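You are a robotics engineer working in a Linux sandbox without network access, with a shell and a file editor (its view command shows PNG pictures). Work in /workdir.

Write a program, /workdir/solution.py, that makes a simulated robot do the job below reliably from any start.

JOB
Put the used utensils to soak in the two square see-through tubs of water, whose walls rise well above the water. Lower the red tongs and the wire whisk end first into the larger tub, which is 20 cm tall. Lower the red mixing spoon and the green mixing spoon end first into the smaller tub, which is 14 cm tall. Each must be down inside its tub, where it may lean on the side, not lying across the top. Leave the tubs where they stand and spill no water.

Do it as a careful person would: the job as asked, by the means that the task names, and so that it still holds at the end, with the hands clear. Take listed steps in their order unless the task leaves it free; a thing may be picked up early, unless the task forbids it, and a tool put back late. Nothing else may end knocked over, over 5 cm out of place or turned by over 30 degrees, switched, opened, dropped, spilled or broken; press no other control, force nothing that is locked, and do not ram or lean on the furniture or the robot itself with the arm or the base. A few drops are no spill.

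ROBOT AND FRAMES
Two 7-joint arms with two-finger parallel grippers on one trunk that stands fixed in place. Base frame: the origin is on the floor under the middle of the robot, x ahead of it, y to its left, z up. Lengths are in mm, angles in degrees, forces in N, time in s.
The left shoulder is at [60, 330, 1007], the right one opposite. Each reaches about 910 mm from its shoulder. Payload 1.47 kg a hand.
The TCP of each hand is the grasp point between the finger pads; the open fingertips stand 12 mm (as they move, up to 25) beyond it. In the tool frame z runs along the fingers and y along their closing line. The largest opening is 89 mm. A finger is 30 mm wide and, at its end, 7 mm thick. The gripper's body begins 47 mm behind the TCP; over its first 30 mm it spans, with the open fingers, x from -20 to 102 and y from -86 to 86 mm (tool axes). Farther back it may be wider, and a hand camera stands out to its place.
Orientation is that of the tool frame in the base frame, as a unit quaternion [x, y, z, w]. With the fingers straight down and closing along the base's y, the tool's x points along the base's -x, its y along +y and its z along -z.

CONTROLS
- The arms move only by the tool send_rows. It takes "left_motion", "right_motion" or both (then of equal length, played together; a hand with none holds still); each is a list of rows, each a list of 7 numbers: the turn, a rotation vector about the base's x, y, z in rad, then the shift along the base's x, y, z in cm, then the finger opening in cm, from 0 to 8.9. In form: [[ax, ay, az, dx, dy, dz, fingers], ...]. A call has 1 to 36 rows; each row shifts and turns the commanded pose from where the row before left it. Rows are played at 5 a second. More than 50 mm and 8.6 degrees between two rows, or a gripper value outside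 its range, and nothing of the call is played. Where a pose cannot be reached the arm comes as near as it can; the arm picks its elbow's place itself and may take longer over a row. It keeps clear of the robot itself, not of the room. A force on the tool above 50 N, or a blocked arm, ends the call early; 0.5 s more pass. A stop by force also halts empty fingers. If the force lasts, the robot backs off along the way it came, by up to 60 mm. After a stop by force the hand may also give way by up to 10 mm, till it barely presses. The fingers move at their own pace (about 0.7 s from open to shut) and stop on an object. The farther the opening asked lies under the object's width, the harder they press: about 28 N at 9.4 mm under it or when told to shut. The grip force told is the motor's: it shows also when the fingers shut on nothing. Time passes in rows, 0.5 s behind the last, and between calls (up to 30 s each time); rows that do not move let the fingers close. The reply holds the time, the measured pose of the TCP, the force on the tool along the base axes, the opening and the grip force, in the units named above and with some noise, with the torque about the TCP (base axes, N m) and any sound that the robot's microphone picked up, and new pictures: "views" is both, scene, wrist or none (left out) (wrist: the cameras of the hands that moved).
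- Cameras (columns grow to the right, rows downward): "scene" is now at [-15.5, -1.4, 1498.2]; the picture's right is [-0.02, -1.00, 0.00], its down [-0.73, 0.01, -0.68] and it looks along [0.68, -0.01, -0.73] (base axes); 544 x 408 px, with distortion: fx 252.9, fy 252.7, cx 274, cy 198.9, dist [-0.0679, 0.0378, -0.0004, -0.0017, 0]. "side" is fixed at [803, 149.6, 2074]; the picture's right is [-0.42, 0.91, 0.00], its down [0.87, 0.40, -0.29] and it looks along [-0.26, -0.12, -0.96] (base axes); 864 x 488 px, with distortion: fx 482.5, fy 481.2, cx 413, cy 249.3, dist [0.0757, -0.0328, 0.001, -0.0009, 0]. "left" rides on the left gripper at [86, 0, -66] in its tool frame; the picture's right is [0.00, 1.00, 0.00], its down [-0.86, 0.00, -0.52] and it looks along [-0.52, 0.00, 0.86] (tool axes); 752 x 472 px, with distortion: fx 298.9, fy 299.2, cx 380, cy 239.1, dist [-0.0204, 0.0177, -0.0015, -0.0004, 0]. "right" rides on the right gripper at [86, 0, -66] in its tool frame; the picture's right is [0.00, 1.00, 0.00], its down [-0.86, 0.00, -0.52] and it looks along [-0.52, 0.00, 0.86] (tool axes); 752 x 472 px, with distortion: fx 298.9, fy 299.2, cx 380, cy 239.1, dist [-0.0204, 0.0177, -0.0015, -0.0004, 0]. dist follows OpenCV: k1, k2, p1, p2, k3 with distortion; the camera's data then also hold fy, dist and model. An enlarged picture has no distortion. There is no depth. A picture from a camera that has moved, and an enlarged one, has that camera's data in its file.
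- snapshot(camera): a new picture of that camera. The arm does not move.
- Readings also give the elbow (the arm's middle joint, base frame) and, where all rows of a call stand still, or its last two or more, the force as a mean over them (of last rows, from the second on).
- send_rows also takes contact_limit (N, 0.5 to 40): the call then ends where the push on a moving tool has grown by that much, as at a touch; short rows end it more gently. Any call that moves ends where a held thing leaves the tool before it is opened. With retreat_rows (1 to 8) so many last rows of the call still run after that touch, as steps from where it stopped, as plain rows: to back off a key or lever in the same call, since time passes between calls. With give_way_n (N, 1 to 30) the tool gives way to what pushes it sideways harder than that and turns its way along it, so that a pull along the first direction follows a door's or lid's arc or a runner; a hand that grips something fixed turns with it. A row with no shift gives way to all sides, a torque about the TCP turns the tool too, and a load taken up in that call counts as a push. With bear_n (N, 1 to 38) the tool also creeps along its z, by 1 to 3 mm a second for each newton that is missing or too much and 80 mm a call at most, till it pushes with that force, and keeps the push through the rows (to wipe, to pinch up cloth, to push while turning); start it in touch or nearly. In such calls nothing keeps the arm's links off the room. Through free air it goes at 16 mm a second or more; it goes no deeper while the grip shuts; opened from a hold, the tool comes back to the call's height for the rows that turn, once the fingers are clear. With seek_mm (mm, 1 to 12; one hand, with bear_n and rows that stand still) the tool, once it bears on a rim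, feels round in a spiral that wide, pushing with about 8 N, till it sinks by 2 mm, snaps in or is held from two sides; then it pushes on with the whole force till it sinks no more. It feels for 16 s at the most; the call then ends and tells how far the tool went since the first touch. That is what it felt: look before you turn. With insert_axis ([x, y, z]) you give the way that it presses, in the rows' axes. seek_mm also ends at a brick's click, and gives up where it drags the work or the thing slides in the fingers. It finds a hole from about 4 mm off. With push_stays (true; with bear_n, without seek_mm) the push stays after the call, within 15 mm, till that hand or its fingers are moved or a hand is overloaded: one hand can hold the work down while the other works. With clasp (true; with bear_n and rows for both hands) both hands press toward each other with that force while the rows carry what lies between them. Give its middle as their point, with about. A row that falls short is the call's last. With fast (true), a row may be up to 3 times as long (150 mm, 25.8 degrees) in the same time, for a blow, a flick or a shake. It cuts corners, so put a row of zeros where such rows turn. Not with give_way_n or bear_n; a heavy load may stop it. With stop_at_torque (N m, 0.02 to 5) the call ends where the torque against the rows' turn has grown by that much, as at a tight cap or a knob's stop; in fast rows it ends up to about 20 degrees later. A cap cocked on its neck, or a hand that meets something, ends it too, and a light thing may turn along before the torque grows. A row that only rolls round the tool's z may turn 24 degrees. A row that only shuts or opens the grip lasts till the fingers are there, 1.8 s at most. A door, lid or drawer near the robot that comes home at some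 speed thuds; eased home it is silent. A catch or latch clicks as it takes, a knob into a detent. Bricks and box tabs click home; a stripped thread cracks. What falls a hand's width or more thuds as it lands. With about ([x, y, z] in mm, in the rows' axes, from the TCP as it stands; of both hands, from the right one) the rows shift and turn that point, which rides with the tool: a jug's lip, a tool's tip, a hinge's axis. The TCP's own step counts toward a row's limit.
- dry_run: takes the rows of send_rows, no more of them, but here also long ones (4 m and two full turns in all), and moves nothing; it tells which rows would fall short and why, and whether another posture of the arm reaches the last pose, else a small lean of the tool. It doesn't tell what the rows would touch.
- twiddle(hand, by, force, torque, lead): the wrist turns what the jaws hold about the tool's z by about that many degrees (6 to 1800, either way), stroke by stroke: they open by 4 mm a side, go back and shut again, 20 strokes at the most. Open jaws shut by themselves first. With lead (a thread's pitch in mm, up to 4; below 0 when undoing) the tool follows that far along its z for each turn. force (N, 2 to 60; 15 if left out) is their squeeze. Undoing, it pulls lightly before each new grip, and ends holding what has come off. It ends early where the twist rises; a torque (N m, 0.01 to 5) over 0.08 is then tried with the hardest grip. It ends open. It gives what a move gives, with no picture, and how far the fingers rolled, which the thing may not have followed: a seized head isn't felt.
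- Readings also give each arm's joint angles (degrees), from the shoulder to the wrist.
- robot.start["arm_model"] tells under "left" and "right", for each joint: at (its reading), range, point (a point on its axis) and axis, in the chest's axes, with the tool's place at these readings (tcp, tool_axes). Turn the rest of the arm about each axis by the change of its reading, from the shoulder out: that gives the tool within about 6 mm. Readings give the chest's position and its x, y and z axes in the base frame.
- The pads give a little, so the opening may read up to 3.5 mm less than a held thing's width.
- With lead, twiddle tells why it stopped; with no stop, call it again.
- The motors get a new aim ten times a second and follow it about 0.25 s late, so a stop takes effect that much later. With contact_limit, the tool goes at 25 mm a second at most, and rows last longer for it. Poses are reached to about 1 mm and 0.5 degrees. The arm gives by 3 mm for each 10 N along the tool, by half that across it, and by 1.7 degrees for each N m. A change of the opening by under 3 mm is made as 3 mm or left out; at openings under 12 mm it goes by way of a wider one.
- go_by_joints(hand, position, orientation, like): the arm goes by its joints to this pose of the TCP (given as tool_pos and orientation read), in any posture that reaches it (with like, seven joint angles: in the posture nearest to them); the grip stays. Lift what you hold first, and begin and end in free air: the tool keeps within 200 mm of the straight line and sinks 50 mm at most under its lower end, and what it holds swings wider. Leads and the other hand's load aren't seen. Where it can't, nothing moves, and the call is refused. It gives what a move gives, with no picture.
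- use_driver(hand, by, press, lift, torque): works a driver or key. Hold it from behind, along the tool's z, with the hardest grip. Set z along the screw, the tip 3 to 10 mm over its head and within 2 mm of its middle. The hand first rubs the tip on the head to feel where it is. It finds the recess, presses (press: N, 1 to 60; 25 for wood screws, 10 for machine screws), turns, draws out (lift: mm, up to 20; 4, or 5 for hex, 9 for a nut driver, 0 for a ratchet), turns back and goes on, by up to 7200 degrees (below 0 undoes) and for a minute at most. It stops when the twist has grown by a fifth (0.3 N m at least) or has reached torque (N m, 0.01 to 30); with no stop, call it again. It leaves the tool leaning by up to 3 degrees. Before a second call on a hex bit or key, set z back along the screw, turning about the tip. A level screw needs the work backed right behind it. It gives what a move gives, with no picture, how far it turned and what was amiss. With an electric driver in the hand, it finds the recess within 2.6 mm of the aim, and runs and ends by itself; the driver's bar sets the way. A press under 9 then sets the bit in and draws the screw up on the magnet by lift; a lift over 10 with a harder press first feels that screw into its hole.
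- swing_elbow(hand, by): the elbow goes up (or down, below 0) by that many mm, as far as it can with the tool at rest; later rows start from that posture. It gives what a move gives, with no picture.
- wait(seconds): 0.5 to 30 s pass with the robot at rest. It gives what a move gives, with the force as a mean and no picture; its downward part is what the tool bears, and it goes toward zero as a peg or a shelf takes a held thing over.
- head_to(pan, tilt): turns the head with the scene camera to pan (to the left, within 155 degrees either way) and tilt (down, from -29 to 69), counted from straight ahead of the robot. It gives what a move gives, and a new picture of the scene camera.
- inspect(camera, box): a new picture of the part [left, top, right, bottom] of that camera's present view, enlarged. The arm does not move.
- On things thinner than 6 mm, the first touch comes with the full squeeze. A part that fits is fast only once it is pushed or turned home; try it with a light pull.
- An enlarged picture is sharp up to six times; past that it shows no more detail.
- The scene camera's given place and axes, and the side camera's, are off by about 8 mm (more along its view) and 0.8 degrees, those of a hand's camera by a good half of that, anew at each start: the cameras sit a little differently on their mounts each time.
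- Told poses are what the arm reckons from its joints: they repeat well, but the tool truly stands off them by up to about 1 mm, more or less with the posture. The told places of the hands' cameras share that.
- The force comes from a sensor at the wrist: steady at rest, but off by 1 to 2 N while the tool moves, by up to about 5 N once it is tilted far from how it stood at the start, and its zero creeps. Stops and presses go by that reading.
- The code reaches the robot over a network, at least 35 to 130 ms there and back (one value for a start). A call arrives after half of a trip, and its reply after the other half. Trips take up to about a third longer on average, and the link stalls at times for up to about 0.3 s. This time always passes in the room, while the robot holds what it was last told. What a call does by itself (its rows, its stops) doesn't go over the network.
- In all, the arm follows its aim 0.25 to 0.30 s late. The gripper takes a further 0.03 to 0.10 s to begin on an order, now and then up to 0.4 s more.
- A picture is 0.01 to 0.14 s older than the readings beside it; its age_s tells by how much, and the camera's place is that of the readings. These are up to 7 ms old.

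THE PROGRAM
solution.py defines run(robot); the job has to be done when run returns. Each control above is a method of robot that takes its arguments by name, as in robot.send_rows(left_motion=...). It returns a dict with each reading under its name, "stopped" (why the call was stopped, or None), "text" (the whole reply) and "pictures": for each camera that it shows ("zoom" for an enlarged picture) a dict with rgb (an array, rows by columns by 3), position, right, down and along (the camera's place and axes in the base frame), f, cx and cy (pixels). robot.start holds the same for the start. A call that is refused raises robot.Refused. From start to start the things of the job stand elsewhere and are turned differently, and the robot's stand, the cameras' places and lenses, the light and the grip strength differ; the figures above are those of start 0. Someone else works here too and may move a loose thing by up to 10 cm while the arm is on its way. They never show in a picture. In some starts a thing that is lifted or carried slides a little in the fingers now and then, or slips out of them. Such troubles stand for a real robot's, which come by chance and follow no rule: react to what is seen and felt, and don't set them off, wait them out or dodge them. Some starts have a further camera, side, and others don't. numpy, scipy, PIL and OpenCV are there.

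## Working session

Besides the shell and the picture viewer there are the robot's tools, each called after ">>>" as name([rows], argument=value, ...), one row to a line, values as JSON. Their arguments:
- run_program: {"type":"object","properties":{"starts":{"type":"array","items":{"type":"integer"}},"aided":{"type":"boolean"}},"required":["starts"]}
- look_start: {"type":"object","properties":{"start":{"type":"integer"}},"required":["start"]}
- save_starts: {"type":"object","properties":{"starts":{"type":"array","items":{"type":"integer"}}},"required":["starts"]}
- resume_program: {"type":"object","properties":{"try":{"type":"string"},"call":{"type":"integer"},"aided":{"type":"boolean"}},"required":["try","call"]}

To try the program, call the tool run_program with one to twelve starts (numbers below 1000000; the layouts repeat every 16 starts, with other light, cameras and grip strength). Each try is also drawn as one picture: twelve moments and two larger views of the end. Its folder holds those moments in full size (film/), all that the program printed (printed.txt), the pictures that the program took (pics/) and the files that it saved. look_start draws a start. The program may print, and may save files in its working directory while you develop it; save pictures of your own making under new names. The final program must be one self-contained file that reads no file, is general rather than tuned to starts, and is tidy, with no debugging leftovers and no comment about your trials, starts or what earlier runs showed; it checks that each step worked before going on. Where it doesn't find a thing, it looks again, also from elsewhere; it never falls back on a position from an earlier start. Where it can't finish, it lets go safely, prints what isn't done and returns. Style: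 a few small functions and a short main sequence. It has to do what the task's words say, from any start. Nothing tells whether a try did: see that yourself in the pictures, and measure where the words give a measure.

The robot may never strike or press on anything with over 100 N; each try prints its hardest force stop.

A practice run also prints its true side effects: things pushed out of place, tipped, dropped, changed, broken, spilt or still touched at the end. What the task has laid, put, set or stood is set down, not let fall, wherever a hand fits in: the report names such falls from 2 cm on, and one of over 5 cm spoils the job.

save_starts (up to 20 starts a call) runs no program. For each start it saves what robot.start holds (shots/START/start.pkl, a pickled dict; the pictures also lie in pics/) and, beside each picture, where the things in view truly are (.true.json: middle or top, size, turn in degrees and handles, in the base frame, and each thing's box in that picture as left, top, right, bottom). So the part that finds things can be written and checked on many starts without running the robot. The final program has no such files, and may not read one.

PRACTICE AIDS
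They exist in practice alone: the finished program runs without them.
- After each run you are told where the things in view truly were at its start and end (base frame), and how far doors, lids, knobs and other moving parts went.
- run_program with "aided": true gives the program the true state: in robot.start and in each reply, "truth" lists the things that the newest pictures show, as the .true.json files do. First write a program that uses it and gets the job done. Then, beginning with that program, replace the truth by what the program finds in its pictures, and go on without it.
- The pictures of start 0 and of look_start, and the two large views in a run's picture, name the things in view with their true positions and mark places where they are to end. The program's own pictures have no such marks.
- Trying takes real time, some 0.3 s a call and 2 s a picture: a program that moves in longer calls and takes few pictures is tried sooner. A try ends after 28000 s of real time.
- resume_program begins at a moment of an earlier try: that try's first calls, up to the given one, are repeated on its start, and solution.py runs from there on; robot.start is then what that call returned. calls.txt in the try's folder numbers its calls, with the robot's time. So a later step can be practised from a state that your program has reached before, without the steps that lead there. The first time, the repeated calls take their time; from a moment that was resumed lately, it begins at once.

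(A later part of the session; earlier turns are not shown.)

```bash
cd /workdir && cat src/a_geo.py src/b_vis.py
```

```text
"""Stand four utensils, working end down, in two tubs of water.

Poses are 4x4 matrices in the base frame, lengths are in mm. A utensil's frame lies under the
end of its handle with x toward the working end; a tub's frame lies under its middle.
"""
from collections import namedtuple
from contextlib import suppress
from functools import cache
from itertools import product

import cv2
import numpy as np
from scipy.optimize import least_squares, minimize
from scipy.spatial import ConvexHull, cKDTree
from scipy.spatial.transform import Rotation
from scipy.special import softmax

RANDOM = np.random.default_rng(0)


class Trouble(Exception):
    """A step did not work."""


# ---------------------------------------------------------------- geometry

def pose(at=(0, 0, 0), axes=np.eye(3)):
    """Poses from places and rotation matrices, singly or in arrays."""
    at, axes = np.asarray(at, float), np.asarray(axes, float)
    out = np.zeros(np.broadcast_shapes(at.shape[:-1], axes.shape[:-2]) + (4, 4))
    out[..., :3, :3], out[..., :3, 3], out[..., 3, 3] = axes, at, 1
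    return out


def columns(*values):
    return np.stack(np.broadcast_arrays(*values), -1)


def shift(x=0, y=0, z=0):
    return pose(columns(x, y, z))


def spin(vectors):
    """Poses turned by rotation vectors."""
    matrices = Rotation.from_rotvec(np.reshape(vectors, (-1, 3))).as_matrix()
    return pose(axes=matrices.reshape(np.shape(vectors) + (3,)))


def turn(axis, degrees):
    """Poses turned about the axis 'x', 'y' or 'z'."""
    return spin(np.radians(degrees)[..., None] * np.eye(3)["xyz".index(axis)])


def twist(start, end):
    """The rotation vectors that turn the start poses into the end poses."""
    return Rotation.from_matrix(end[..., :3, :3] @ start[..., :3, :3].swapaxes(-1, -2)).as_rotvec()


def blend(start, end, count):
    """Paths (paths, count, 4, 4) of even steps from the start poses to the end poses."""
    part = np.linspace(0, 1, count + 1)[1:, None]
    path = spin(part * twist(start, end)[:, None]) @ start[..., None, :, :]
    path[..., :3, 3] = start[..., None, :3, 3] + part * (end - start)[:, None, :3, 3]
    return path


def carry(frame, points):
    """Points (..., n, 3) given in a frame (..., 4, 4), in the frame's parent."""
    return points @ frame[..., :3, :3].swapaxes(-1, -2) + frame[..., None, :3, 3]


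def placed(frame, balls):
    """Balls (x, y, z, radius) given in a frame, in the frame's parent."""
    centres = carry(frame, balls[..., :3])
    return np.concatenate([centres, np.broadcast_to(balls[..., 3:], centres.shape[:-1] + (1,))], -1)


def bottom(balls):
    return (balls[..., 2] - balls[..., 3]).min(-1)


def norm(vectors):
    return np.linalg.norm(vectors, axis=-1)


def unit(vectors):
    return vectors / norm(vectors)[..., None]


def grid(*values):
    """All combinations of the values, one array for each list given."""
    return [axis.ravel() for axis in np.meshgrid(*values, indexing="ij")]


def chain(*nodes, step=12):
    """Balls strung along a line through the nodes."""
    nodes = np.array(nodes, float)
    run = np.r_[0, np.cumsum(norm(np.diff(nodes[:, :3], axis=0)))]
    places = np.linspace(0, run[-1], int(run[-1] / step) + 2)
    return np.stack([np.interp(places, run, column) for column in nodes.T], 1)


def square_distance(xy, half, corner=30):
    """Signed distance from the outline of a square with round corners."""
    over = np.abs(xy) - np.asarray(half - corner)[..., None]
    return norm(over.clip(0)) + over.max(-1).clip(None, 0) - corner


# ---------------------------------------------------------------- the things

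# weight is in N; balance is measured from the handle's end, and so is grip: where the hold may begin, and
# where it ends for soaking, for sliding, and for sliding at need. roll is the hand's lean to the side.
Utensil = namedtuple("Utensil", "tub cue length weight balance grip roll strokes")
# foot, rim and water are half widths; level is the water's depth.
Tub = namedtuple("Tub", "height foot rim water level")

TONGS = [[(7, 0, 22, 7), (18, 0, 22, 8)],
         [(38, -8, 15, 3.5), (275, -33, 15, 3.5)], [(38, 8, 15, 3.5), (275, 33, 15, 3.5)]]
TONGS_ON_SIDE = [[(7, 0, 14, 5), (22, 0, 15, 7)],
                 [(46, 0, 8, 10), (174, 0, 5, 11)], [(238, 0, 4, 11), (263, 0, 4, 15)],
                 [(46, 0, 27, 10), (174, 0, 53, 11)], [(238, 0, 64, 11), (263, 0, 69, 15)]]
WHISK = [[(11, 0, 12, 11.5), (116, 0, 19, 8.5)], [(130, 0, 20, 6), (240, 0, 28, 31), (266, 0, 29, 27)]]
SPOON = [[(9, 0, 4, 11.5), (130, 0, 14, 6.5), (184, 0, 11, 5.5)],
         [(198, 0, 11, 16), (220, 0, 11, 26), (243, 0, 11, 17)]]
UTENSILS = {"tongs": Utensil("large tub", "red", 278, 1.5, 140, (48, 80, 180, 210), 13, TONGS),
            "tipped tongs": Utensil("large tub", "red", 278, 1.5, 140, (52, 80, 120, 130), 13, TONGS_ON_SIDE),
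            "whisk": Utensil("large tub", "wire", 293, 1.3, 195, (38, 70, 115, 260), 14, WHISK),
            "red spoon": Utensil("small tub", "red", 260, 0.9, 125, (60, 100, 175, 230), 7, SPOON),
            "green spoon": Utensil("small tub", "green", 260, 0.9, 125, (60, 100, 175, 230), 7, SPOON)}
JOB = {"large tub": ("tongs", "whisk"), "small tub": ("red spoon", "green spoon")}
TUBS = {"large tub": Tub(200, 76, 85, 77.5, 55), "small tub": Tub(140, 66, 75, 70.5, 45)}


def guises(name):
    """The names of a thing for each way in which it can lie."""
    return ("tongs", "tipped tongs") if "tongs" in name else (name,)


def balls_of(name, step=12):
    return np.vstack([chain(*stroke, step=step) for stroke in UTENSILS[name].strokes])


def section(name, along):
    """How far a utensil's parts lie aside, how high, and their radius, so far from the handle's end."""
    balls = np.abs(balls_of(name, step=3))
    weights = softmax(-((np.asarray(along)[..., None] - balls[:, 0]) / 4) ** 2, axis=-1)
    return np.moveaxis(weights @ balls[:, 1:], -1, 0)


def held_shape(name):
    """Balls along a utensil in the hand: one line, but for the two thin arms of tongs held by their edges."""
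    if name == "tipped tongs":
        return balls_of(name, step=6) * (1, 1, 1, 0.4)
    along = np.arange(0, UTENSILS[name].length, 6)
    return columns(along, 0, *section(name, along)[1:])


def spine(name, along):
    """Frames on a utensil's centre line, so far from the handle's end."""
    return shift(along, 0, section(name, along)[1])


def middle_of(name, frame):
    return (frame if name in TUBS else frame @ shift(UTENSILS[name].length / 2))[:3, 3]


def head_of(name):
    """The frame in the middle of a utensil's working end."""
    return spine(name, UTENSILS[name].length - 25)


# ---------------------------------------------------------------- seeing

CELL = 4
AREA = np.stack(np.meshgrid(np.arange(200, 1150, CELL), np.arange(-800, 1000, CELL), 0, indexing="ij"), -1)[:, :, 0]


def project(picture, points):
    """Pixel coordinates of points in the base frame."""
    seen = (points - picture["position"]) @ np.array([picture[k] for k in ("right", "down", "along")]).T
    x, y = np.moveaxis((seen[..., :2] / seen[..., 2:].clip(1)).clip(-3, 3), -1, 0)
    k1, k2, p1, p2, _ = picture.get("dist", np.zeros(5))
    r2 = x * x + y * y
    radial = 1 + k1 * r2 + k2 * r2 * r2
    u = x * radial + 2 * p1 * x * y + p2 * (r2 + 2 * x * x)
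    v = y * radial + 2 * p2 * x * y + p1 * (r2 + 2 * y * y)
    return u * picture["f"] + picture["cx"], v * picture.get("fy", picture["f"]) + picture["cy"]


def pixels_per_mm(picture, points):
    return picture["f"] / ((points - picture["position"]) @ picture["along"]).clip(20)


def sample(image, picture, points):
    """An image's values where a picture shows the points; 0 outside it."""
    u, v = (c.reshape(-1, c.shape[-1]).astype(np.float32) for c in project(picture, points))
    return cv2.remap(image, u, v, cv2.INTER_LINEAR).reshape(points.shape[:-1])


def blur(image, sigma):
    return cv2.GaussianBlur(image, (0, 0), sigma)


def spread(image, size):
    return cv2.dilate(image, cv2.getStructuringElement(cv2.MORPH_ELLIPSE, (size, size)))


def ramp(value, low, high):
    return np.clip((value - low) / (high - low), 0, 1)


def over_usual(image):
    """An image less its usual value, taken from its middle."""
    rows, cols = image.shape
    return image - np.median(image[rows // 6:rows * 3 // 5, cols // 4:cols * 3 // 4])


def tints(picture):
    """How much redder, greener and bluer than usual each pixel is."""
    r, g, b = np.moveaxis(np.log(blur(picture["rgb"].astype(np.float32), 0.7) + 8), -1, 0)
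    return np.array([over_usual(tint) for tint in (r - np.maximum(g, b), g - np.maximum(r, b), (g + b) / 2 - r)])


def shades(picture):
    return np.log(picture["rgb"].mean(2, np.float32) + 15)


def wires(image, plain):
    """Where the plain parts of an image are dense with fine lines, from 0 to 1."""
    fine = over_usual(blur(np.abs(blur(image, 0.7) - blur(image, 2)), 1))
    return -spread(-spread(ramp(fine, 0.01, 0.035) * plain, 11), 13)


def uncovered(picture, balls):
    """An image that is 0 where a picture shows these balls, and 1 elsewhere."""
    image, centres = np.ones(picture["rgb"].shape[:2], np.float32), balls[:, :3]
    for u, v, radius in zip(*project(picture, centres), balls[:, 3] * pixels_per_mm(picture, centres)):
        cv2.circle(image, (round(u), round(v)), round(radius), 0, -1)
    return image


def cues(picture):
    """Maps up to 1 of what the fingers leave in view, and of what looks red, green, like wire and like water."""
    if "cues" not in picture:
        seen = uncovered(picture, picture["fingers"] + (0, 0, 0, 6))
        red, green, blue = tints(picture)
        red, green = ramp(red, 0.45, 0.9), ramp(green, 0.25, 0.55)
        plain = seen * (1 - spread(np.maximum(red, green), 7))
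        glare = spread(ramp(picture["rgb"].max(2).astype(np.float32), 225, 245), 7)
        picture["cues"] = {"seen": seen, "red": red * seen, "green": green * seen,
                           "wire": wires(shades(picture), plain * uncovered(picture, picture["scenery"])),
                           "water": (blur(blue, 1) / 0.07).clip(-1, 1) * plain * (1 - glare)}
    return picture["cues"]


def layers(pictures, cue, points):
    return np.array([sample(cues(picture)[cue], picture, points) for picture in pictures])


def overlay(pictures, cue, points):
    """A cue at points, averaged over the pictures that show them."""
    return layers(pictures, cue, points).sum(0) / layers(pictures, "seen", points).sum(0).clip(1)


def table_height(pictures):
    """The height of the table, from where the pictures agree on the coloured things that lie on it."""
    def agreement(height):
        views = sum(layers(pictures, cue, AREA + (0, 0, height + 11)) for cue in ("red", "green"))
        return (views.sum(0) ** 2).sum() / ((views ** 2).sum() + 1)

    rough = max(range(650, 1050, 12), key=agreement)
    return max(range(rough - 12, rough + 13), key=agreement)


@cache
def template(name, band, against=1):
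    """Points on and around a thing, with weights that average to 1 on it and count against it around it."""
    xy = columns(*grid(np.arange(-119, 340, 2), np.arange(-119, 120, 2)))
    if name in TUBS:
        gap, height = square_distance(xy, TUBS[name].water, 26), np.full(len(xy), TUBS[name].level)
    else:
        balls = balls_of(name, step=3)
        gaps = norm(xy[:, None] - balls[:, :2]) - balls[:, 3]
        gap, height = gaps.min(1), balls[gaps.argmin(1), 2]
    margin, band = (4, 20) if name == "whisk" else (1, band)
    inside, around = (gap < 0) & (gap > -20), (gap > margin) & (gap < margin + band)
    weights = inside / inside.sum() - against * around / around.sum()
    return np.c_[xy, height][weights != 0], weights[weights != 0]


def footprint(name, frame):
    points, weights = template(name, 8)
    return carry(frame, points[weights > 0])[:, :2]


def search(name, view, allowed):
    """The best (x, y, yaw) for a thing in a map of the area, with its middle in the allowed cells."""
    points, weights = template(name, 26 if name in TUBS else 14, against=2 if name == "whisk" else 1)
    middle, reach = np.r_[points[:, :2].mean(0), 0], 208 // CELL
    best = (-np.inf,)
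    for yaw in range(0, 90 if name in TUBS else 360, 4):
        cells = np.rint(carry(turn("z", yaw), points - middle)[:, :2] / CELL).astype(int) + reach
        kernel = np.zeros((2 * reach + 1,) * 2, np.float32)
        np.add.at(kernel, tuple(cells.T), weights)
        scores = cv2.filter2D(view, -1, kernel, borderType=cv2.BORDER_CONSTANT) - 2 * ~allowed
        origin = AREA.reshape(-1, 3)[scores.argmax()] - carry(turn("z", yaw), middle[None])[0]
        best = max(best, (scores.max(), *origin[:2], yaw))
    return best[1:]


def polish(score, steps):
    """The values near zero where the score is highest, and that score."""
    simplex = np.vstack([np.zeros(len(steps)), np.diag(steps)])
    fit = minimize(lambda values: -score(values), simplex[0], method="Nelder-Mead",
                   options={"initial_simplex": simplex, "xatol": 0.1, "fatol": 1e-4})
    return fit.x, -fit.fun


def cue_of(name):
    return "water" if name in TUBS else UTENSILS[name].cue


def refine(name, pictures, start):
    """The best pose for a thing near a pose, how well it matches, and how much of it is in view, up to 1."""
    points, weights = template(name, 8)

    def frame(values):
        return start @ shift(*values[:2]) @ turn("z", values[2])

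    values, score = polish(lambda v: overlay(pictures, cue_of(name), carry(frame(v), points)) @ weights, [4, 4, 2])
    shown = overlay(pictures, "seen", carry(frame(values), points)) @ weights.clip(0)
    return frame(values), score / max(shown, 0.3), shown


def locate(name, pictures, world, allowed):
    """As refine, for a thing anywhere in the allowed cells; other known things are left out of account."""
    level = AREA + (0, 0, world.table + (TUBS[name].level if name in TUBS else head_of(name)[2, 3]))
    free = world.room(columns(*np.moveaxis(level, -1, 0), 0), [*guises(name), "clutter", "left", "right"]) > 10
    x, y, yaw = search(name, overlay(pictures, cue_of(name), level) * (free | (name in TUBS)), allowed)
    return refine(name, pictures, shift(x, y, world.table) @ turn("z", yaw))


def recognise(name, pictures, world, allowed):
    """As locate, for a thing that may lie in any way; the name for that way comes first."""
    return max(((guise, *locate(guise, pictures, world, allowed)) for guise in guises(name)), key=lambda seen: seen[2])


def locate_aloft(name, pictures, world):
    """The best pose for a utensil that may stand or lean in any way, and how well it matches."""
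    others = [placed(world.poses[other], balls_of(other)) + (0, 0, 0, 8)
              for other in UTENSILS if other in world.poses and other not in guises(name)]
    pictures = [picture | {"fingers": np.vstack([picture["fingers"], *others])} for picture in pictures]
    space = AREA[::2, ::2] + columns(0, 0, world.table + np.arange(10, 280, 10))[:, None, None]
    solid = space[layers(pictures, cue_of(name), space).sum(0) > 2.2]
    if len(solid) < 20:
        return np.eye(4), 0
    (points, weights), middle = template(name, 26), spine(name, UTENSILS[name].length / 2)

    def scores(frames, step=3):
        return overlay(pictures, cue_of(name), carry(frames, points[::step])) @ weights[::step] * step

    def moved(frame, values):
        return frame @ middle @ pose(values[:3]) @ spin(values[3:] / 100) @ np.linalg.inv(middle)

    first, second = RANDOM.choice(solid, (2, 6000))
    axes = unit(second - first + RANDOM.normal(0, 3, first.shape))
    across = unit(np.cross(RANDOM.normal((-1, 0, 1), 0.7, axes.shape), axes))
    frames = pose(first, columns(axes, across, np.cross(axes, across)))
    frames = frames @ np.linalg.inv(spine(name, RANDOM.uniform(0, UTENSILS[name].length, len(frames))))
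    fits = []
    for frame in frames[scores(frames, 23).argsort()[-6:]]:
        values, score = polish(lambda values: scores(moved(frame, values)), [10, 5, 5, 30, 5, 5])
        fits.append((moved(frame, values), score))
    return max(fits, key=lambda fit: fit[1])


def camera_of(picture):
    return pose(picture["position"], columns(picture["right"], picture["down"], picture["along"]))


def taken_from(picture, camera):
    return picture | dict(zip(("right", "down", "along", "position"), camera[:3].T))


def remounted(picture, error):
    """A picture whose camera's place is corrected by a pose."""
    return taken_from(picture, camera_of(picture) @ error)


def calibrate(pictures, world):
    """The errors of the hands' cameras, and the table's height, with which the pictures agree best."""
    sightings = {name: [] for name in world.poses}
    for name, picture in product(world.poses, pictures):
        frame, score, shown = refine(name, [picture], world.poses[name])
        if score > 0.4 and shown > 0.97:
            marks = carry(frame, spine(name, np.array([50, 220]))[:, :3, 3])
            sightings[name].append((picture, carry(np.linalg.inv(camera_of(picture)), marks), marks[:, 2:]))

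    def errors(values):
        return dict(zip(("left", "right"), (pose(2.5 * v[:3]) @ spin(0.005 * v[3:]) for v in values[1:].reshape(2, 6))))

    def misses(values):
        out, mounts = [values], errors(values)
        for seen in filter(None, sightings.values()):
            marks = []
            for picture, rays, heights in seen:
                camera = camera_of(picture) @ mounts[picture["side"]]
                rays = rays @ camera[:3, :3].T
                marks.append(camera[:3, 3] + rays * (heights + 40 * values[0] - camera[2, 3]) / rays[:, 2:])
            out.append((marks - np.mean(marks, 0)).ravel() / 2.5)
        return np.concatenate(out)

    values = least_squares(misses, np.zeros(13), loss="soft_l1").x
    return errors(values), world.table + 40 * values[0]


def near(place, radius):
    """The cells of the area within a radius of a place."""
    return norm(AREA[..., :2] - place[:2]) < radius


def well_seen(pictures, world):
    """The cells of the area that two pictures or more show, and that are not far out of reach."""
    return (layers(pictures, "seen", AREA + (0, 0, world.table)).sum(0) > 1.5) & (AREA[..., 0] < 950)


def clutter(pictures, world):
    """Balls that cover whatever else stands on the table: places over it where the pictures all show edges."""
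    def solid(height):
        points = AREA + (0, 0, world.table + height)
        return (overlay(pictures, "wire", points) > 0.75) & (layers(pictures, "seen", points).sum(0) > 0.5)

    def balls(height):
        return columns(AREA[..., 0], AREA[..., 1], world.table + height, 6)

    front = min(frame[0, 3] for frame in world.poses.values())
    outline = (spread(-spread(-solid(45).astype(np.float32), 4), 4) > 0) & (world.room(balls(20)) > 22)
    outline &= (AREA[..., 0] > front) | (np.abs(AREA[..., 1]) > 700)
    return np.vstack([balls(height)[::2, ::2][(outline & solid(height))[::2, ::2]] for height in range(10, 80, 15)])


def halved(picture):
    rgb = cv2.resize(picture["rgb"], None, fx=0.5, fy=0.5, interpolation=cv2.INTER_AREA)
    return picture | {"rgb": rgb} | {key: picture[key] / 2 for key in ("f", "fy", "cx", "cy")}


def change(picture, before):
    """A picture whose cues show only what is new since an earlier picture of the same view."""
    now, then = tints(picture), tints(before).clip(0)
    plain = 1 - spread(ramp(np.maximum(now, then)[0], 0.45, 0.9), 7)
    return picture | {"cues": {"red": ramp(now[0] - then[0], 0.15, 0.45), "green": ramp(now[1] - then[1], 0.1, 0.3),
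                               "wire": wires(shades(picture) - shades(before), plain)}}


def matches(name, picture, strings, counted=1):
    """How well a picture shows a utensil along each string of balls, allowing for its camera's error."""
    centres, radii = strings[..., :3], strings[..., 3:].clip(6)
    image = blur(cues(picture)[cue_of(name)], 3 * pixels_per_mm(picture, centres.mean((0, 1))))
    side = unit(np.cross(centres.mean(1) - picture["position"], centres[:, -1] - centres[:, 0]))[:, None]

    def match(error):
        inside, outside = (sum(sample(image, picture, centres + side * (error + way * reach)) for way in (-1, 1))
                           for reach in (radii / 2, radii + 12))
        return (((inside - outside) / 2 - 0.15) * counted).mean(1) - (error / 90) ** 2

    return np.max([match(error) for error in range(-32, 33, 4)], 0)


def likeness(picture, before, points):
    """How alike the edges are where two pictures of the same view show the points, from -1 to 1."""
    edges = [sample(np.tanh((blur(grey, 1.5) - blur(grey, 4)) / 0.03), picture, points)
             for grey in (shades(picture), shades(before))]
    return edges[0] @ edges[1] / (norm(edges[0]) * norm(edges[1]) + 1e-6)
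```

```bash
cd /workdir && cat src/c_arm.py src/d_plan.py
```

```text
# ---------------------------------------------------------------- the robot's shape and the room

JOINT_LOW = np.radians([-110, -65, -75, 30, -160, -50, -170])
JOINT_HIGH = np.radians([110, 95, 75, 152, 160, 142, 170])
PARKED = np.radians([-56, 6, 0, 90, 80, 127, -104])
CAMERA = shift(86, 0, -66) @ turn("y", -31.2) @ turn("z", 90)
OPEN = 89
FINGER_BALLS = 12


def fingertips(opening):
    """The outer corners of the fingertips in the tool frame; they swing forward as they close."""
    beyond = np.sqrt(55 ** 2 - (opening / 2 - 9) ** 2) - 30
    return np.stack([columns(x, side * (opening / 2 + 7), beyond) for x in (-15, 15) for side in (-1, 1)], -2)


def hand_balls(opening):
    """Balls that cover the hand in its tool frame, those of the fingers first."""
    tip, half = fingertips(opening)[..., 0, 2], opening / 2
    fingers = [(x, side * (half + r - 2), tip - back, r)
               for side in (-1, 1) for x in (-9, 9) for back, r in ((6, 6), (22, 8), (42, 10))]
    knuckles = [(0, side * y, z, 20) for side in (-1, 1)
                for y, z in ((half + 18, tip - 64), (38 + 0.33 * opening, -72), (48, -92))]
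    body = [(0, y, z, r) for y in (-18, 18) for z, r in ((-70, 24), (-95, 38), (-130, 42))]
    camera = [(86, y, -66, 22) for y in (-12, 12)] + [(70, 0, -95, 16), (52, 0, -120, 16)]
    balls = fingers + knuckles + body + camera + [(0, 0, -175, 52)]
    return np.stack(np.broadcast_arrays(*[columns(*ball) for ball in balls]), -2)


class Kinematics:
    """Forward and inverse kinematics of one arm, for many postures at once."""

    def __init__(self, start, side):
        model = start["arm_model"][side]
        chest = pose(start["chest position"], np.transpose(start["chest axes"]))
        self.zero = np.radians(model["at"])
        self.axes = unit(np.array(model["axis"]) @ chest[:3, :3].T)
        self.points = carry(chest, np.array(model["point"]))
        tool_axes = Rotation.from_matrix(np.transpose(model["tool_axes"])).as_matrix()
        self.tool = chest @ pose(model["tcp"], tool_axes)

    def bearing(self, places):
        """The directions from the shoulder to places, in radians about the vertical."""
        away = places - self.points[0]
        return np.arctan2(away[..., 1], away[..., 0])

    def forward(self, joints):
        """Tool poses, and a point on each joint's axis and its direction."""
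        frame, points, axes = np.tile(np.eye(4), (len(joints), 1, 1)), [], []
        for point, axis, angle in zip(self.points, self.axes, (joints - self.zero).T):
            points.append(frame[:, :3, :3] @ point + frame[:, :3, 3])
            axes.append(frame[:, :3, :3] @ axis)
            swing = Rotation.from_rotvec(angle[:, None] * axis).as_matrix()
            frame = frame @ pose(point - swing @ point, swing)
        return frame @ self.tool, np.stack(points, 1), np.stack(axes, 1)

    def nearer(self, joints, goals, ease):
        """One step of the joints toward tool poses, eased away from their ends; and the miss before it."""
        tool, points, axes = self.forward(joints)
        miss = np.c_[(goals - tool)[:, :3, 3] / 300, twist(tool, goals)][..., None]
        jacobian = np.dstack([np.cross(axes, tool[:, None, :3, 3] - points) / 300, axes]).swapaxes(1, 2)
        away = -ease * (0.25 * off_middle(joints) ** 9 + 0.05 * joints * np.eye(7)[2])[..., None]
        square = jacobian @ jacobian.swapaxes(1, 2) + 1e-3 * np.eye(6)
        step = (jacobian.swapaxes(1, 2) @ np.linalg.solve(square, miss - jacobian @ away) + away)[..., 0]
        return joints + step / (np.abs(step).max(1, keepdims=True) / 0.4).clip(1), norm(miss[..., 0])

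    def inverse(self, goals, joints=None):
        """Postures for tool poses, near the given ones or else easy ones, and whether they reach."""
        if joints is None:
            joints = np.tile(np.radians([0, 5, 0, 80, 0, 70, 0]), (len(goals), 1))
            joints[:, 0] = self.bearing(goals[:, :3, 3] - 150 * goals[:, :3, 2]) * self.axes[0, 2]
            for count in range(34):
                joints, _ = self.nearer(joints, goals, ease=1)
                roll = (joints[:, 6] + np.pi) % (2 * np.pi) - np.pi
                joints = joints.clip(JOINT_LOW, JOINT_HIGH)
                joints[:, 6] = roll if count < 20 else joints[:, 6]
        for _ in range(7):
            joints, miss = self.nearer(joints, goals, ease=0)
            joints = joints.clip(JOINT_LOW, JOINT_HIGH)
        return joints, miss < 0.004

    def links(self, joints):
        """Tool poses, and balls that cover the upper arm, the forearm and the wrist."""
        tool, points, axes = self.forward(joints)
        shoulder, elbow, wrist = points[:, 1], points[:, 3], points[:, 4]
        heel = wrist + axes[:, 4] * ((elbow - wrist) * axes[:, 4]).sum(1, keepdims=True)
        centres = [(shoulder + elbow) / 2, elbow, *np.linspace(heel, wrist, 6),
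                   tool[:, :3, 3] - 225 * tool[:, :3, 2]]
        radii = np.broadcast_to(np.c_[[90, 100, 90, 80, 65, 62, 65, 72, 55]], (len(joints), 9, 1))
        return tool, np.dstack([np.stack(centres, 1), radii])


def off_middle(joints):
    """How far joints are from the middle of their range, from -1 to 1."""
    return (2 * joints - JOINT_HIGH - JOINT_LOW) / (JOINT_HIGH - JOINT_LOW)


class World:
    """What is known of the table and the things on it."""

    def __init__(self):
        self.table, self.table_doubt, self.margin, self.poses = 970, 30, 4, {}
        self.borne, self.tried, self.doubted, self.clutter = [], [], set(), np.zeros((0, 4))
        self.solids = {"mast": chain((-20, 0, 750, 80), (-20, 0, 1560, 90), step=60)}

    def set_table(self, height):
        self.poses = {name: shift(z=height - self.table) @ frame for name, frame in self.poses.items()}
        self.table = height

    def note(self, name, frame):
        self.poses = {other: self.poses[other] for other in self.poses if other not in guises(name)} | {name: frame}

    def found(self, name, frame):
        """Note a thing that rests on the table; the table reaches at least as far as such things."""
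        self.note(name, frame)
        feet = columns(*grid((-55, 55), (-55, 55), (0,))) if name in TUBS else columns([50, 210], 0, 0)
        self.borne.extend(carry(frame, feet)[:, :2])

    def overhang(self, frames):
        """How far a utensil at these poses lies beyond the part of the table that is known."""
        edges, feet = ConvexHull(self.borne).equations, carry(frames, columns([70, 200], 0, 0))
        return (feet[..., :2] @ edges[:, :2].T + edges[:, 2]).max((-2, -1))

    def scenery(self):
        """Balls that fill the tubs and cover the clutter."""
        x, y, z = grid(np.linspace(-1, 1, 5), np.linspace(-1, 1, 5), np.linspace(0, 1, 8))
        balls = [self.clutter]
        for name in TUBS.keys() & self.poses.keys():
            tub = TUBS[name]
            half = tub.foot + z * (tub.rim - tub.foot) - 25
            balls.append(placed(self.poses[name], columns(x * half, y * half, z * tub.height, 25)))
        return np.vstack(balls)

    def room(self, balls, but=()):
        """The free room around each ball, with some things left out; the table does not count."""
        loose = {name: placed(frame, balls_of(name)) for name, frame in self.poses.items() if name in UTENSILS}
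        loose["clutter"] = self.clutter
        solids = {name: solid + (0, 0, 0, self.margin) for name, solid in loose.items()} | self.solids
        others = np.vstack([solid for name, solid in solids.items() if name not in but])
        reach, nearest = cKDTree(others[:, :3]).query(balls[..., :3], k=2)
        room = (reach - others[nearest, 3]).min(-1)
        for name in TUBS.keys() & self.poses.keys():
            tub, local = TUBS[name], carry(np.linalg.inv(self.poses[name]), balls[..., :3])
            half = np.interp(local[..., 2], (0, tub.height), (tub.foot, tub.rim))
            wall = square_distance(local[..., :2], half - 2)
            room = np.minimum(room, np.hypot(wall, (local[..., 2] - tub.height).clip(0)) - 2)
        return room - balls[..., 3]

    def hand_room(self, tools, opening, but):
        """The least free room around the hand at each tool pose; the fingers may touch the table."""
        balls = placed(tools, hand_balls(opening))
        return np.minimum(self.room(balls, but).min(-1), bottom(balls[..., FINGER_BALLS:, :]) - self.table)


# ---------------------------------------------------------------- planning

HOVER, OVER_RIM = 120, 35
ALL_ROLLS = (-2.4, -1.8, -1, 0, 1, 1.8, 2.4)
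GYRATION = 85  # the radius about its balance at which the table's friction acts on a utensil
# act is "soak", "slide" or "nudge"; hold is the tool's pose in the utensil's frame; joints is the posture
# over it; path is the way of that frame.
Plan = namedtuple("Plan", "cost name act arm opening hold joints path")
NO_PLAN = Plan(np.inf, *[None] * 7)


def cramped(room, wish, least):
    """A cost for having less room than wished for; endless under the least that will do."""
    return np.where(room < least, np.inf, ((wish - room).clip(0) / (wish - least)) ** 2)


def draw(costs, count):
    """Indices drawn at random, the cheap ones most often."""
    if not np.isfinite(costs).any():
        raise Trouble("there is no way to do it")
    odds = np.exp(costs.min() - costs)
    return RANDOM.choice(len(costs), count, p=odds / odds.sum())


def sweep(arm, joints, paths, opening, name):
    """Follow paths of tool poses from postures: the last postures, and the costs of the worst steps."""
    joints, worst = np.broadcast_to(joints, (len(paths), 7)).copy(), np.zeros(len(paths))
    for tools in paths.swapaxes(0, 1):
        live = np.isfinite(worst)
        if live.any():
            moved, reached = arm.inverse(tools[live], joints[live])
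            cost = (off_middle(moved) ** 12).sum(1) + (np.abs(moved - joints[live]).max(1) / 0.7) ** 4
            cost += cramped(arm.rooms(moved, np.broadcast_to(opening, len(paths))[live], name), 28, 9)
            joints[live], worst[live] = moved, np.where(reached, np.maximum(worst[live], cost), np.inf)
    return joints, worst


def reach_costs(arm, tools):
    """Rough costs of reaching tool poses, by the wrist's distance from the shoulder."""
    wrist = norm(tools[:, :3, 3] - 240 * tools[:, :3, 2] - arm.points[1])
    return cramped(np.minimum(wrist - 300, 720 - wrist), 60, 0)


def rises(tools, heights):
    """Paths upward from tool poses, in the plane between the fingers."""
    up = unit(np.eye(3)[2] - tools[..., :3, 1] * tools[..., 2:3, 1])
    return pose(columns(heights) * up[..., None, :]) @ tools[..., None, :, :]


def grasps(name, places, tilts, rolls=(-1, 0, 1)):
    """Holds that pinch a utensil just over the table, the openings for them, and their costs."""
    utensil = UTENSILS[name]
    along, tilt, roll, flip = grid(places, tilts, rolls, (0, 180))
    aside, _, radius = section(name, along + np.c_[[-15, 15]])
    openings = (2 * (aside + radius).max(0) + 28).clip(0, OPEN)
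    holds = spine(name, along) @ turn("x", roll * utensil.roll) @ turn("y", 180 - tilt) @ turn("z", flip)
    lowest = np.min([carry(holds, fingertips(width))[..., 2] for width in (22, 44, openings)], (0, 2))
    sink, slant = (1 - lowest) / holds[:, 2, 2], np.radians(np.abs(tilt))
    bite = (sink + fingertips(22)[0, 2]) * np.cos(slant) + 15 * np.sin(slant)
    bite -= aside.mean(0) * np.sin(np.radians(np.abs(roll) * utensil.roll))
    costs = np.where(tilt < 0, tilt / 12, (tilt - 15) / 45) ** 2 + roll ** 2 + cramped(bite, 5, 2.5)
    costs += (utensil.weight * (along - utensil.balance) / 200) ** 2 + 3 * (along > utensil.grip[2])
    return holds @ shift(z=sink), openings, costs


def picks(arm, name, tools, openings):
    """Postures at grasping tool poses and over them, and the costs of picking there; more where it was often tried."""
    low, reached = arm.inverse(tools)
    high, costs = sweep(arm, low, rises(tools, np.linspace(0, HOVER, 4)), openings, name)
    repeats = sum(norm(tools[:, :3, 3] - place) < 40 for place in arm.world.tried)
    return low, high, np.where(reached, costs + 2 * np.maximum(repeats - 1, 0), np.inf)


def leanings(name, inset, rolls):
    """Poses in its tub's frame of a utensil that stands on the floor and passes so far from the rim."""
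    tub = TUBS[UTENSILS[name].tub]
    x, y, side, roll = grid(*[np.linspace(-1, 1, 7) * (tub.foot - inset - 6)] * 2,
                            np.radians(np.arange(0, 360, 15)), rolls)
    way = columns(np.cos(side), np.sin(side), 0)
    rim = way * (tub.rim - inset) / np.abs(way).max(1, keepdims=True) ** 0.75
    down = unit(columns(x, y, 25 - tub.height) - rim)
    across = unit(np.cross(down, way))
    outward = ((down * way).sum(1) < -0.15) & (np.abs(np.cross(down, way)[:, 2]) < 0.25)
    frames = pose(columns(x, y, 0), columns(down, across, np.cross(down, across)))
    frames = (frames @ turn("x", roll) @ np.linalg.inv(head_of(name)))[outward]
    return shift(z=4 - bottom(placed(frames, balls_of(name)))) @ frames


def stands(world, name):
    return world.poses[UTENSILS[name].tub] @ leanings(name, 28, np.arange(0, 360, 15))


def stand_costs(world, name, frames):
    """The costs of the room on the way down to these poses; in the large tub, keep to one wall."""
    heights = np.linspace(0, TUBS[UTENSILS[name].tub].height, 6)
    balls = placed(shift(z=heights) @ frames[:, None], balls_of(name, 18))
    costs = cramped(world.room(balls, UTENSILS).min((1, 2)), 22, 7)
    costs += cramped(world.room(balls, [name]).min((1, 2)), 12, -10)
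    return costs + (UTENSILS[name].tub == "large tub") * (norm(frames[:, :2, 0]) / 0.35) ** 2


def release_costs(arm, name, frames, holds, openings):
    """The costs of letting go at these poses: the hand's room, its reach, and the twist on the grip."""
    tools, utensil = frames @ holds, UTENSILS[name]
    lever = (frames @ spine(name, utensil.balance) - tools)[:, :3, 3]
    torque = utensil.weight * np.cross(lever, tools[:, :3, 1])[:, 2]
    costs = cramped(arm.world.hand_room(tools, openings, [name, arm.side]), 28, 10) + (torque / 70) ** 4
    return costs + reach_costs(arm, tools) + cramped(-tools[:, 2, 2], 0.3, 0)


def over_rim(name, frames):
    return shift(z=TUBS[UTENSILS[name].tub].height + OVER_RIM) @ frames


def retreats(tools):
    """Tool paths back from a utensil that was let go, and upward."""
    back = tools @ shift(z=-70)
    return np.stack([tools @ shift(z=-35), back, shift(z=60) @ back], -3)


def lowerings(name, tools):
    """Tool paths from over the rim down to these poses, and away again."""
    over = over_rim(name, tools)
    return np.concatenate([over[:, None], blend(over, tools, 4), retreats(tools)], 1)


def raisings(arm, name, frames):
    """Paths of a utensil: tipped up about its working end, lifted, and carried to over these poses.

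    The whisk would swing in the fingers, so the table bears its head until it is upright.
    The light spoons hardly swing, and may go part of the way while they are tipped.
    """
    world, head, count = arm.world, head_of(name), len(frames)
    start, end = world.poses[name] @ head, over_rim(name, frames) @ head
    first = shift(z=RANDOM.choice([0] if name == "whisk" else [20, 20, 120, 220], count)) @ start
    nearer = ("spoon" in name) * RANDOM.uniform(-0.2, 1, (count, 1)).clip(0) * (end - first)[:, :3, 3] * (1, 1, 0)
    swing = arm.bearing(start[:3, 3]) - arm.bearing(end[:, :3, 3])
    swing = np.degrees(swing) * RANDOM.uniform(0, 1.5, count) + RANDOM.normal(0, 25, count)
    rising = blend(first, pose(first[:, :3, 3] + nearer, (turn("z", swing) @ end)[:, :3, :3]), 10)
    sunk = world.table - bottom(placed(rising @ np.linalg.inv(head), balls_of(name)))
    rising = shift(z=sunk.clip(0) + np.linspace(1, 10, 10)) @ rising
    high = shift(z=RANDOM.choice([0, 0, 50, 100], count)) @ end
    lifted = shift(z=high[:, 2, 3] - rising[:, -1, 2, 3]) @ rising[:, -1]
    legs = [blend(start, first, 3), rising, blend(rising[:, -1], lifted, 3), blend(lifted, high, 6), end[:, None]]
    return np.concatenate(legs, 1) @ np.linalg.inv(head)


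def load_costs(world, name, paths):
    """The costs of the room that a carried utensil has along its paths."""
    room = world.room(placed(paths, balls_of(name, 20)), [name]).min(2)
    at_first = world.room(placed(world.poses[name], balls_of(name, 20)), [name]).min()
    return cramped(room, 30, min(8, at_first - 3)).mean(1) * 2


def fall_costs(world, name, paths):
    """The costs of carrying a utensil high and upright near the table's edge; dropped there, it may bounce off."""
    paths = paths @ spine(name, UTENSILS[name].balance)
    runs = np.maximum(norm(np.diff(paths[..., :3, 3], axis=1)), 280 * norm(np.diff(paths[..., :3, :3], axis=1)).max(-1))
    risks = (paths[..., 2, 3] - world.table) * paths[..., 2, 0] ** 2 * ramp(world.overhang(paths), -400, 0)
    return (runs * risks[:, 1:]).sum(1) / 80000


def plan_soak(arm, name):
    """The cheapest way found for an arm to take a utensil from the table to over its tub."""
    world = arm.world
    holds, openings, costs = grasps(name, np.linspace(*UTENSILS[name].grip[:2], 5), np.arange(-15, 46, 5))
    low, high, pick_costs = picks(arm, name, world.poses[name] @ holds, openings)
    hold = draw((costs + pick_costs) / 2, 9000)
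    frames = RANDOM.permutation(stands(world, name))[:2500]
    in_tub = stand_costs(world, name, frames)
    stand = draw(in_tub / 2, len(hold))
    costs = (costs + pick_costs)[hold] + in_tub[stand]
    costs += release_costs(arm, name, frames[stand], holds[hold], openings[hold])
    tried = np.unique(draw(costs / 2, 1500))
    tools = frames[stand[tried]] @ holds[hold[tried]]
    reached = arm.inverse(tools)[1] & arm.inverse(over_rim(name, tools))[1]
    tried = tried[draw(np.where(reached, costs[tried] / 2, np.inf), 3000)]
    paths = raisings(arm, name, frames[stand[tried]])
    loads, falls = load_costs(world, name, paths), fall_costs(world, name, paths)
    ways = np.unique(draw(4 * loads + 1.5 * falls, 1200))
    tried, paths, hold = tried[ways], paths[ways], hold[tried[ways]]
    tools = np.concatenate([paths @ holds[hold, None], lowerings(name, frames[stand[tried]] @ holds[hold])], 1)
    costs = costs[tried] + loads[ways] + sweep(arm, low[hold], tools, openings[hold], name)[1]
    best = (costs + 3 * loads[ways] + falls[ways]).argmin()
    hold = hold[best]
    return Plan(costs[best], name, "soak", arm, openings[hold], holds[hold], high[hold], paths[best])


def plan_lowering(plan, hold, shunned):
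    """The pose in its tub for a utensil that hangs over it, with its head away from shunned poses."""
    arm, name, head = plan.arm, plan.name, head_of(plan.name)
    frames = stands(arm.world, name)
    costs = (norm(twist(arm.at, frames @ hold)) / 0.6) ** 2
    for frame in shunned:
        costs += cramped(norm(((frames - frame) @ head)[:, :2, 3]), 50, 15)
    tried = costs.argsort()[:2000]
    frames, costs = frames[tried], costs[tried]
    costs += stand_costs(arm.world, name, frames) + release_costs(arm, name, frames, hold, plan.opening)
    tried = costs.argsort()[:300]
    frames, costs = frames[tried], costs[tried]
    tools = np.concatenate([blend(arm.at, over_rim(name, frames @ hold), 3), lowerings(name, frames @ hold)], 1)
    costs += sweep(arm, arm.joints, tools, plan.opening, name)[1]
    if not np.isfinite(costs.min()):
        raise Trouble("there is no way down into the tub")
    return frames[costs.argmin()]


def spots(arm, name, count=1500):
    """Poses on the table near a utensil, and the costs of its lying there."""
    world, now = arm.world, arm.world.poses[name]
    middle, heading = shift(*middle_of(name, now)[:2], world.table), np.degrees(np.arctan2(now[1, 0], now[0, 0]))
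    x, y, yaw = RANDOM.normal(0, (110, 110, 70), (count, 3)).T
    frames = middle @ shift(x, y) @ turn("z", heading + yaw) @ shift(-UTENSILS[name].length / 2)
    costs = cramped(-world.overhang(frames), 20, -10) + np.hypot(x, y) / 300 + np.abs(yaw) / 200
    costs += cramped(world.room(placed(frames, balls_of(name)), [name]).min(1), 60, 15)
    frames, costs = frames[np.isfinite(costs)], costs[np.isfinite(costs)]
    holds, openings, _ = grasps(name, UTENSILS[name].grip[:1], (25,), (0,))
    ease = [picks(arm, name, frames @ hold, openings[0] + 30)[2].clip(0, 3) for hold in holds]
    return frames, costs + np.min(ease, 0) + np.mean(ease, 0) / 3


def plan_slide(arm, name):
    """A way to move a utensil over the table to where it is easier to take; the cost includes that."""
    world, start, utensil = arm.world, arm.world.poses[name], UTENSILS[name]
    holds, openings, costs = grasps(name, np.arange(*utensil.grip[::3], 12.5), np.arange(-60, 46, 7.5), ALL_ROLLS)
    low, high, pick_costs = picks(arm, name, start @ holds, openings)
    ends, end_costs = spots(arm, name)
    hold, end = draw(costs + pick_costs, 500), draw(end_costs, 500)
    balanced = utensil.weight * np.abs(holds[hold, 0, 3] - utensil.balance) < 50
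    lift = shift(z=np.where(balanced, RANDOM.choice([6, 80], len(hold)), 6))
    grip = shift(holds[hold, 0, 3])
    across = blend(lift @ start @ grip, lift @ ends[end] @ grip, 10) @ np.linalg.inv(grip)[:, None]
    paths = np.concatenate([(lift @ start)[:, None], across, ends[end, None]], 1)
    tools = np.concatenate([paths @ holds[hold, None], rises(ends[end] @ holds[hold], (40, 80))], 1)
    costs = (costs + pick_costs)[hold] + load_costs(world, name, paths)
    costs += sweep(arm, low[hold], tools, openings[hold], name)[1]
    costs += cramped(-world.overhang(paths).max(1), 0, min(-30, -10 - world.overhang(start)))
    plans = [NO_PLAN]
    for i in (costs + end_costs[end]).argsort()[:3]:
        world.poses[name] = ends[end[i]]
        cost = costs[i] / 3 + min(best_plan(plan_soak, [arm], name).cost, 10 + end_costs[end[i]])
        plans.append(Plan(cost, name, "slide", arm, openings[hold[i]], holds[hold[i]], high[hold[i]], paths[i]))
    world.poses[name] = start
    return min(plans, key=lambda plan: plan.cost)


def nudges(name, count):
    """Random pushes across a utensil, in its frame: the tool's pose, its shift, the utensil's end pose, the cost."""
    utensil = UTENSILS[name]
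    along, gap, far, yaw = RANDOM.uniform((12, 8, 30, 0), (utensil.length - 12, 50, 100, 360), (count, 4)).T
    way, lean = RANDOM.choice([-1, 1], count), RANDOM.uniform(-1, 1, (count, 3)) * (1, 1, 0)
    aside, height, radius = section(name, along)
    tools = spin(lean) @ turn("z", yaw) @ turn("y", 180)
    tips = carry(tools, fingertips(0))
    beside = shift(along, -way * (aside + radius + gap), RANDOM.uniform(2, 0.7 * height))
    tools = beside @ pose(-tips[range(count), tips[..., 2].argmin(1)]) @ tools
    lever = along - utensil.balance
    rate = way * far / (lever ** 2 + GYRATION ** 2)
    ends = shift(utensil.balance, rate * GYRATION ** 2) @ turn("z", np.degrees(rate * lever)) @ shift(-utensil.balance)
    return tools, shift(y=way * (gap + far)), ends, norm(lean) ** 2 + gap / 50


def lying_costs(arm, name, frames):
    """Rough costs of a utensil's lying at these poses: far from an arm, near other things, or off the table."""
    reach = norm((frames @ shift(UTENSILS[name].balance))[:, :3, 3] - arm.points[1])
    room = arm.world.room(placed(frames, balls_of(name, 30)), [name, arm.side])
    costs = 12 * (cramped(1000 - reach, 300, 0) + cramped(room, 110, -60).mean(1))
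    return costs + cramped(-arm.world.overhang(frames), 20, -10)


def pinch_costs(arm, name, frames):
    """How hard it is to pinch a utensil that lies at these poses."""
    holds, openings, _ = grasps(name, np.linspace(*UTENSILS[name].grip[::2], 3), (-20, 20))
    costs = picks(arm, name, (frames[:, None] @ holds).reshape(-1, 4, 4), np.tile(openings + 10, len(frames)))[2]
    costs = costs.clip(0, 8).reshape(len(frames), -1)
    return costs.min(1) + costs.mean(1) + lying_costs(arm, name, frames)


def plan_nudge(arm, name):
    """A push with the shut fingers that makes a utensil easier to pinch."""
    world, start = arm.world, arm.world.poses[name]
    holds, pushes, ends, costs = nudges(name, 60000)
    costs += reach_costs(arm, start @ holds)
    tried = np.unique(draw(costs / 2, 20000))
    holds, pushes, ends, costs = holds[tried], pushes[tried], start @ ends[tried], costs[tried]
    costs += cramped(world.hand_room(start @ holds, 0, [arm.side]), 12, 4) + lying_costs(arm, name, ends)
    tried = np.unique(draw(costs / 2, 1500))
    holds, ends, paths = holds[tried], ends[tried], blend(start, start @ pushes[tried], 5)
    low, high, pick_costs = picks(arm, name, start @ holds, 0)
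    tools = np.concatenate([paths @ holds[:, None], rises(paths[:, -1] @ holds, (40, 80))], 1)
    costs = costs[tried] + pick_costs + sweep(arm, low, tools, 0, name)[1]
    tried = np.unique(draw(costs / 2, 60))
    after = pinch_costs(arm, name, ends[tried])
    costs = np.where(after < pinch_costs(arm, name, start[None]) - 0.5, costs[tried] + after, np.inf)
    best = tried[costs.argmin()]
    return Plan(costs.min(), name, "nudge", arm, 0, holds[best], high[best], paths[best])


def best_plan(planner, arms, name):
    plans = [NO_PLAN]
    for arm in arms:
        with suppress(Trouble):
            plans.append(planner(arm, name))
    return min(plans, key=lambda plan: plan.cost)


def choose_plan(arms, names, easy):
    """The first plan that is easy enough for one of these utensils, or else the cheapest.

    Only where there is none is a utensil nudged, or may the hand come close to other things.
    """
    for margin, planners in product((4, -5), ((plan_soak, plan_slide), (plan_nudge,))):
        arms[0].world.margin, plans = margin, []
        for name, planner in product(names, planners):
            plans.append(best_plan(planner, arms, name))
            if plans[-1].cost < easy:
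                break
        best = min(plans, key=lambda plan: plan.cost)
        if np.isfinite(best.cost):
            return best
    raise Trouble("there is no way to take the " + " or the ".join(names))
```

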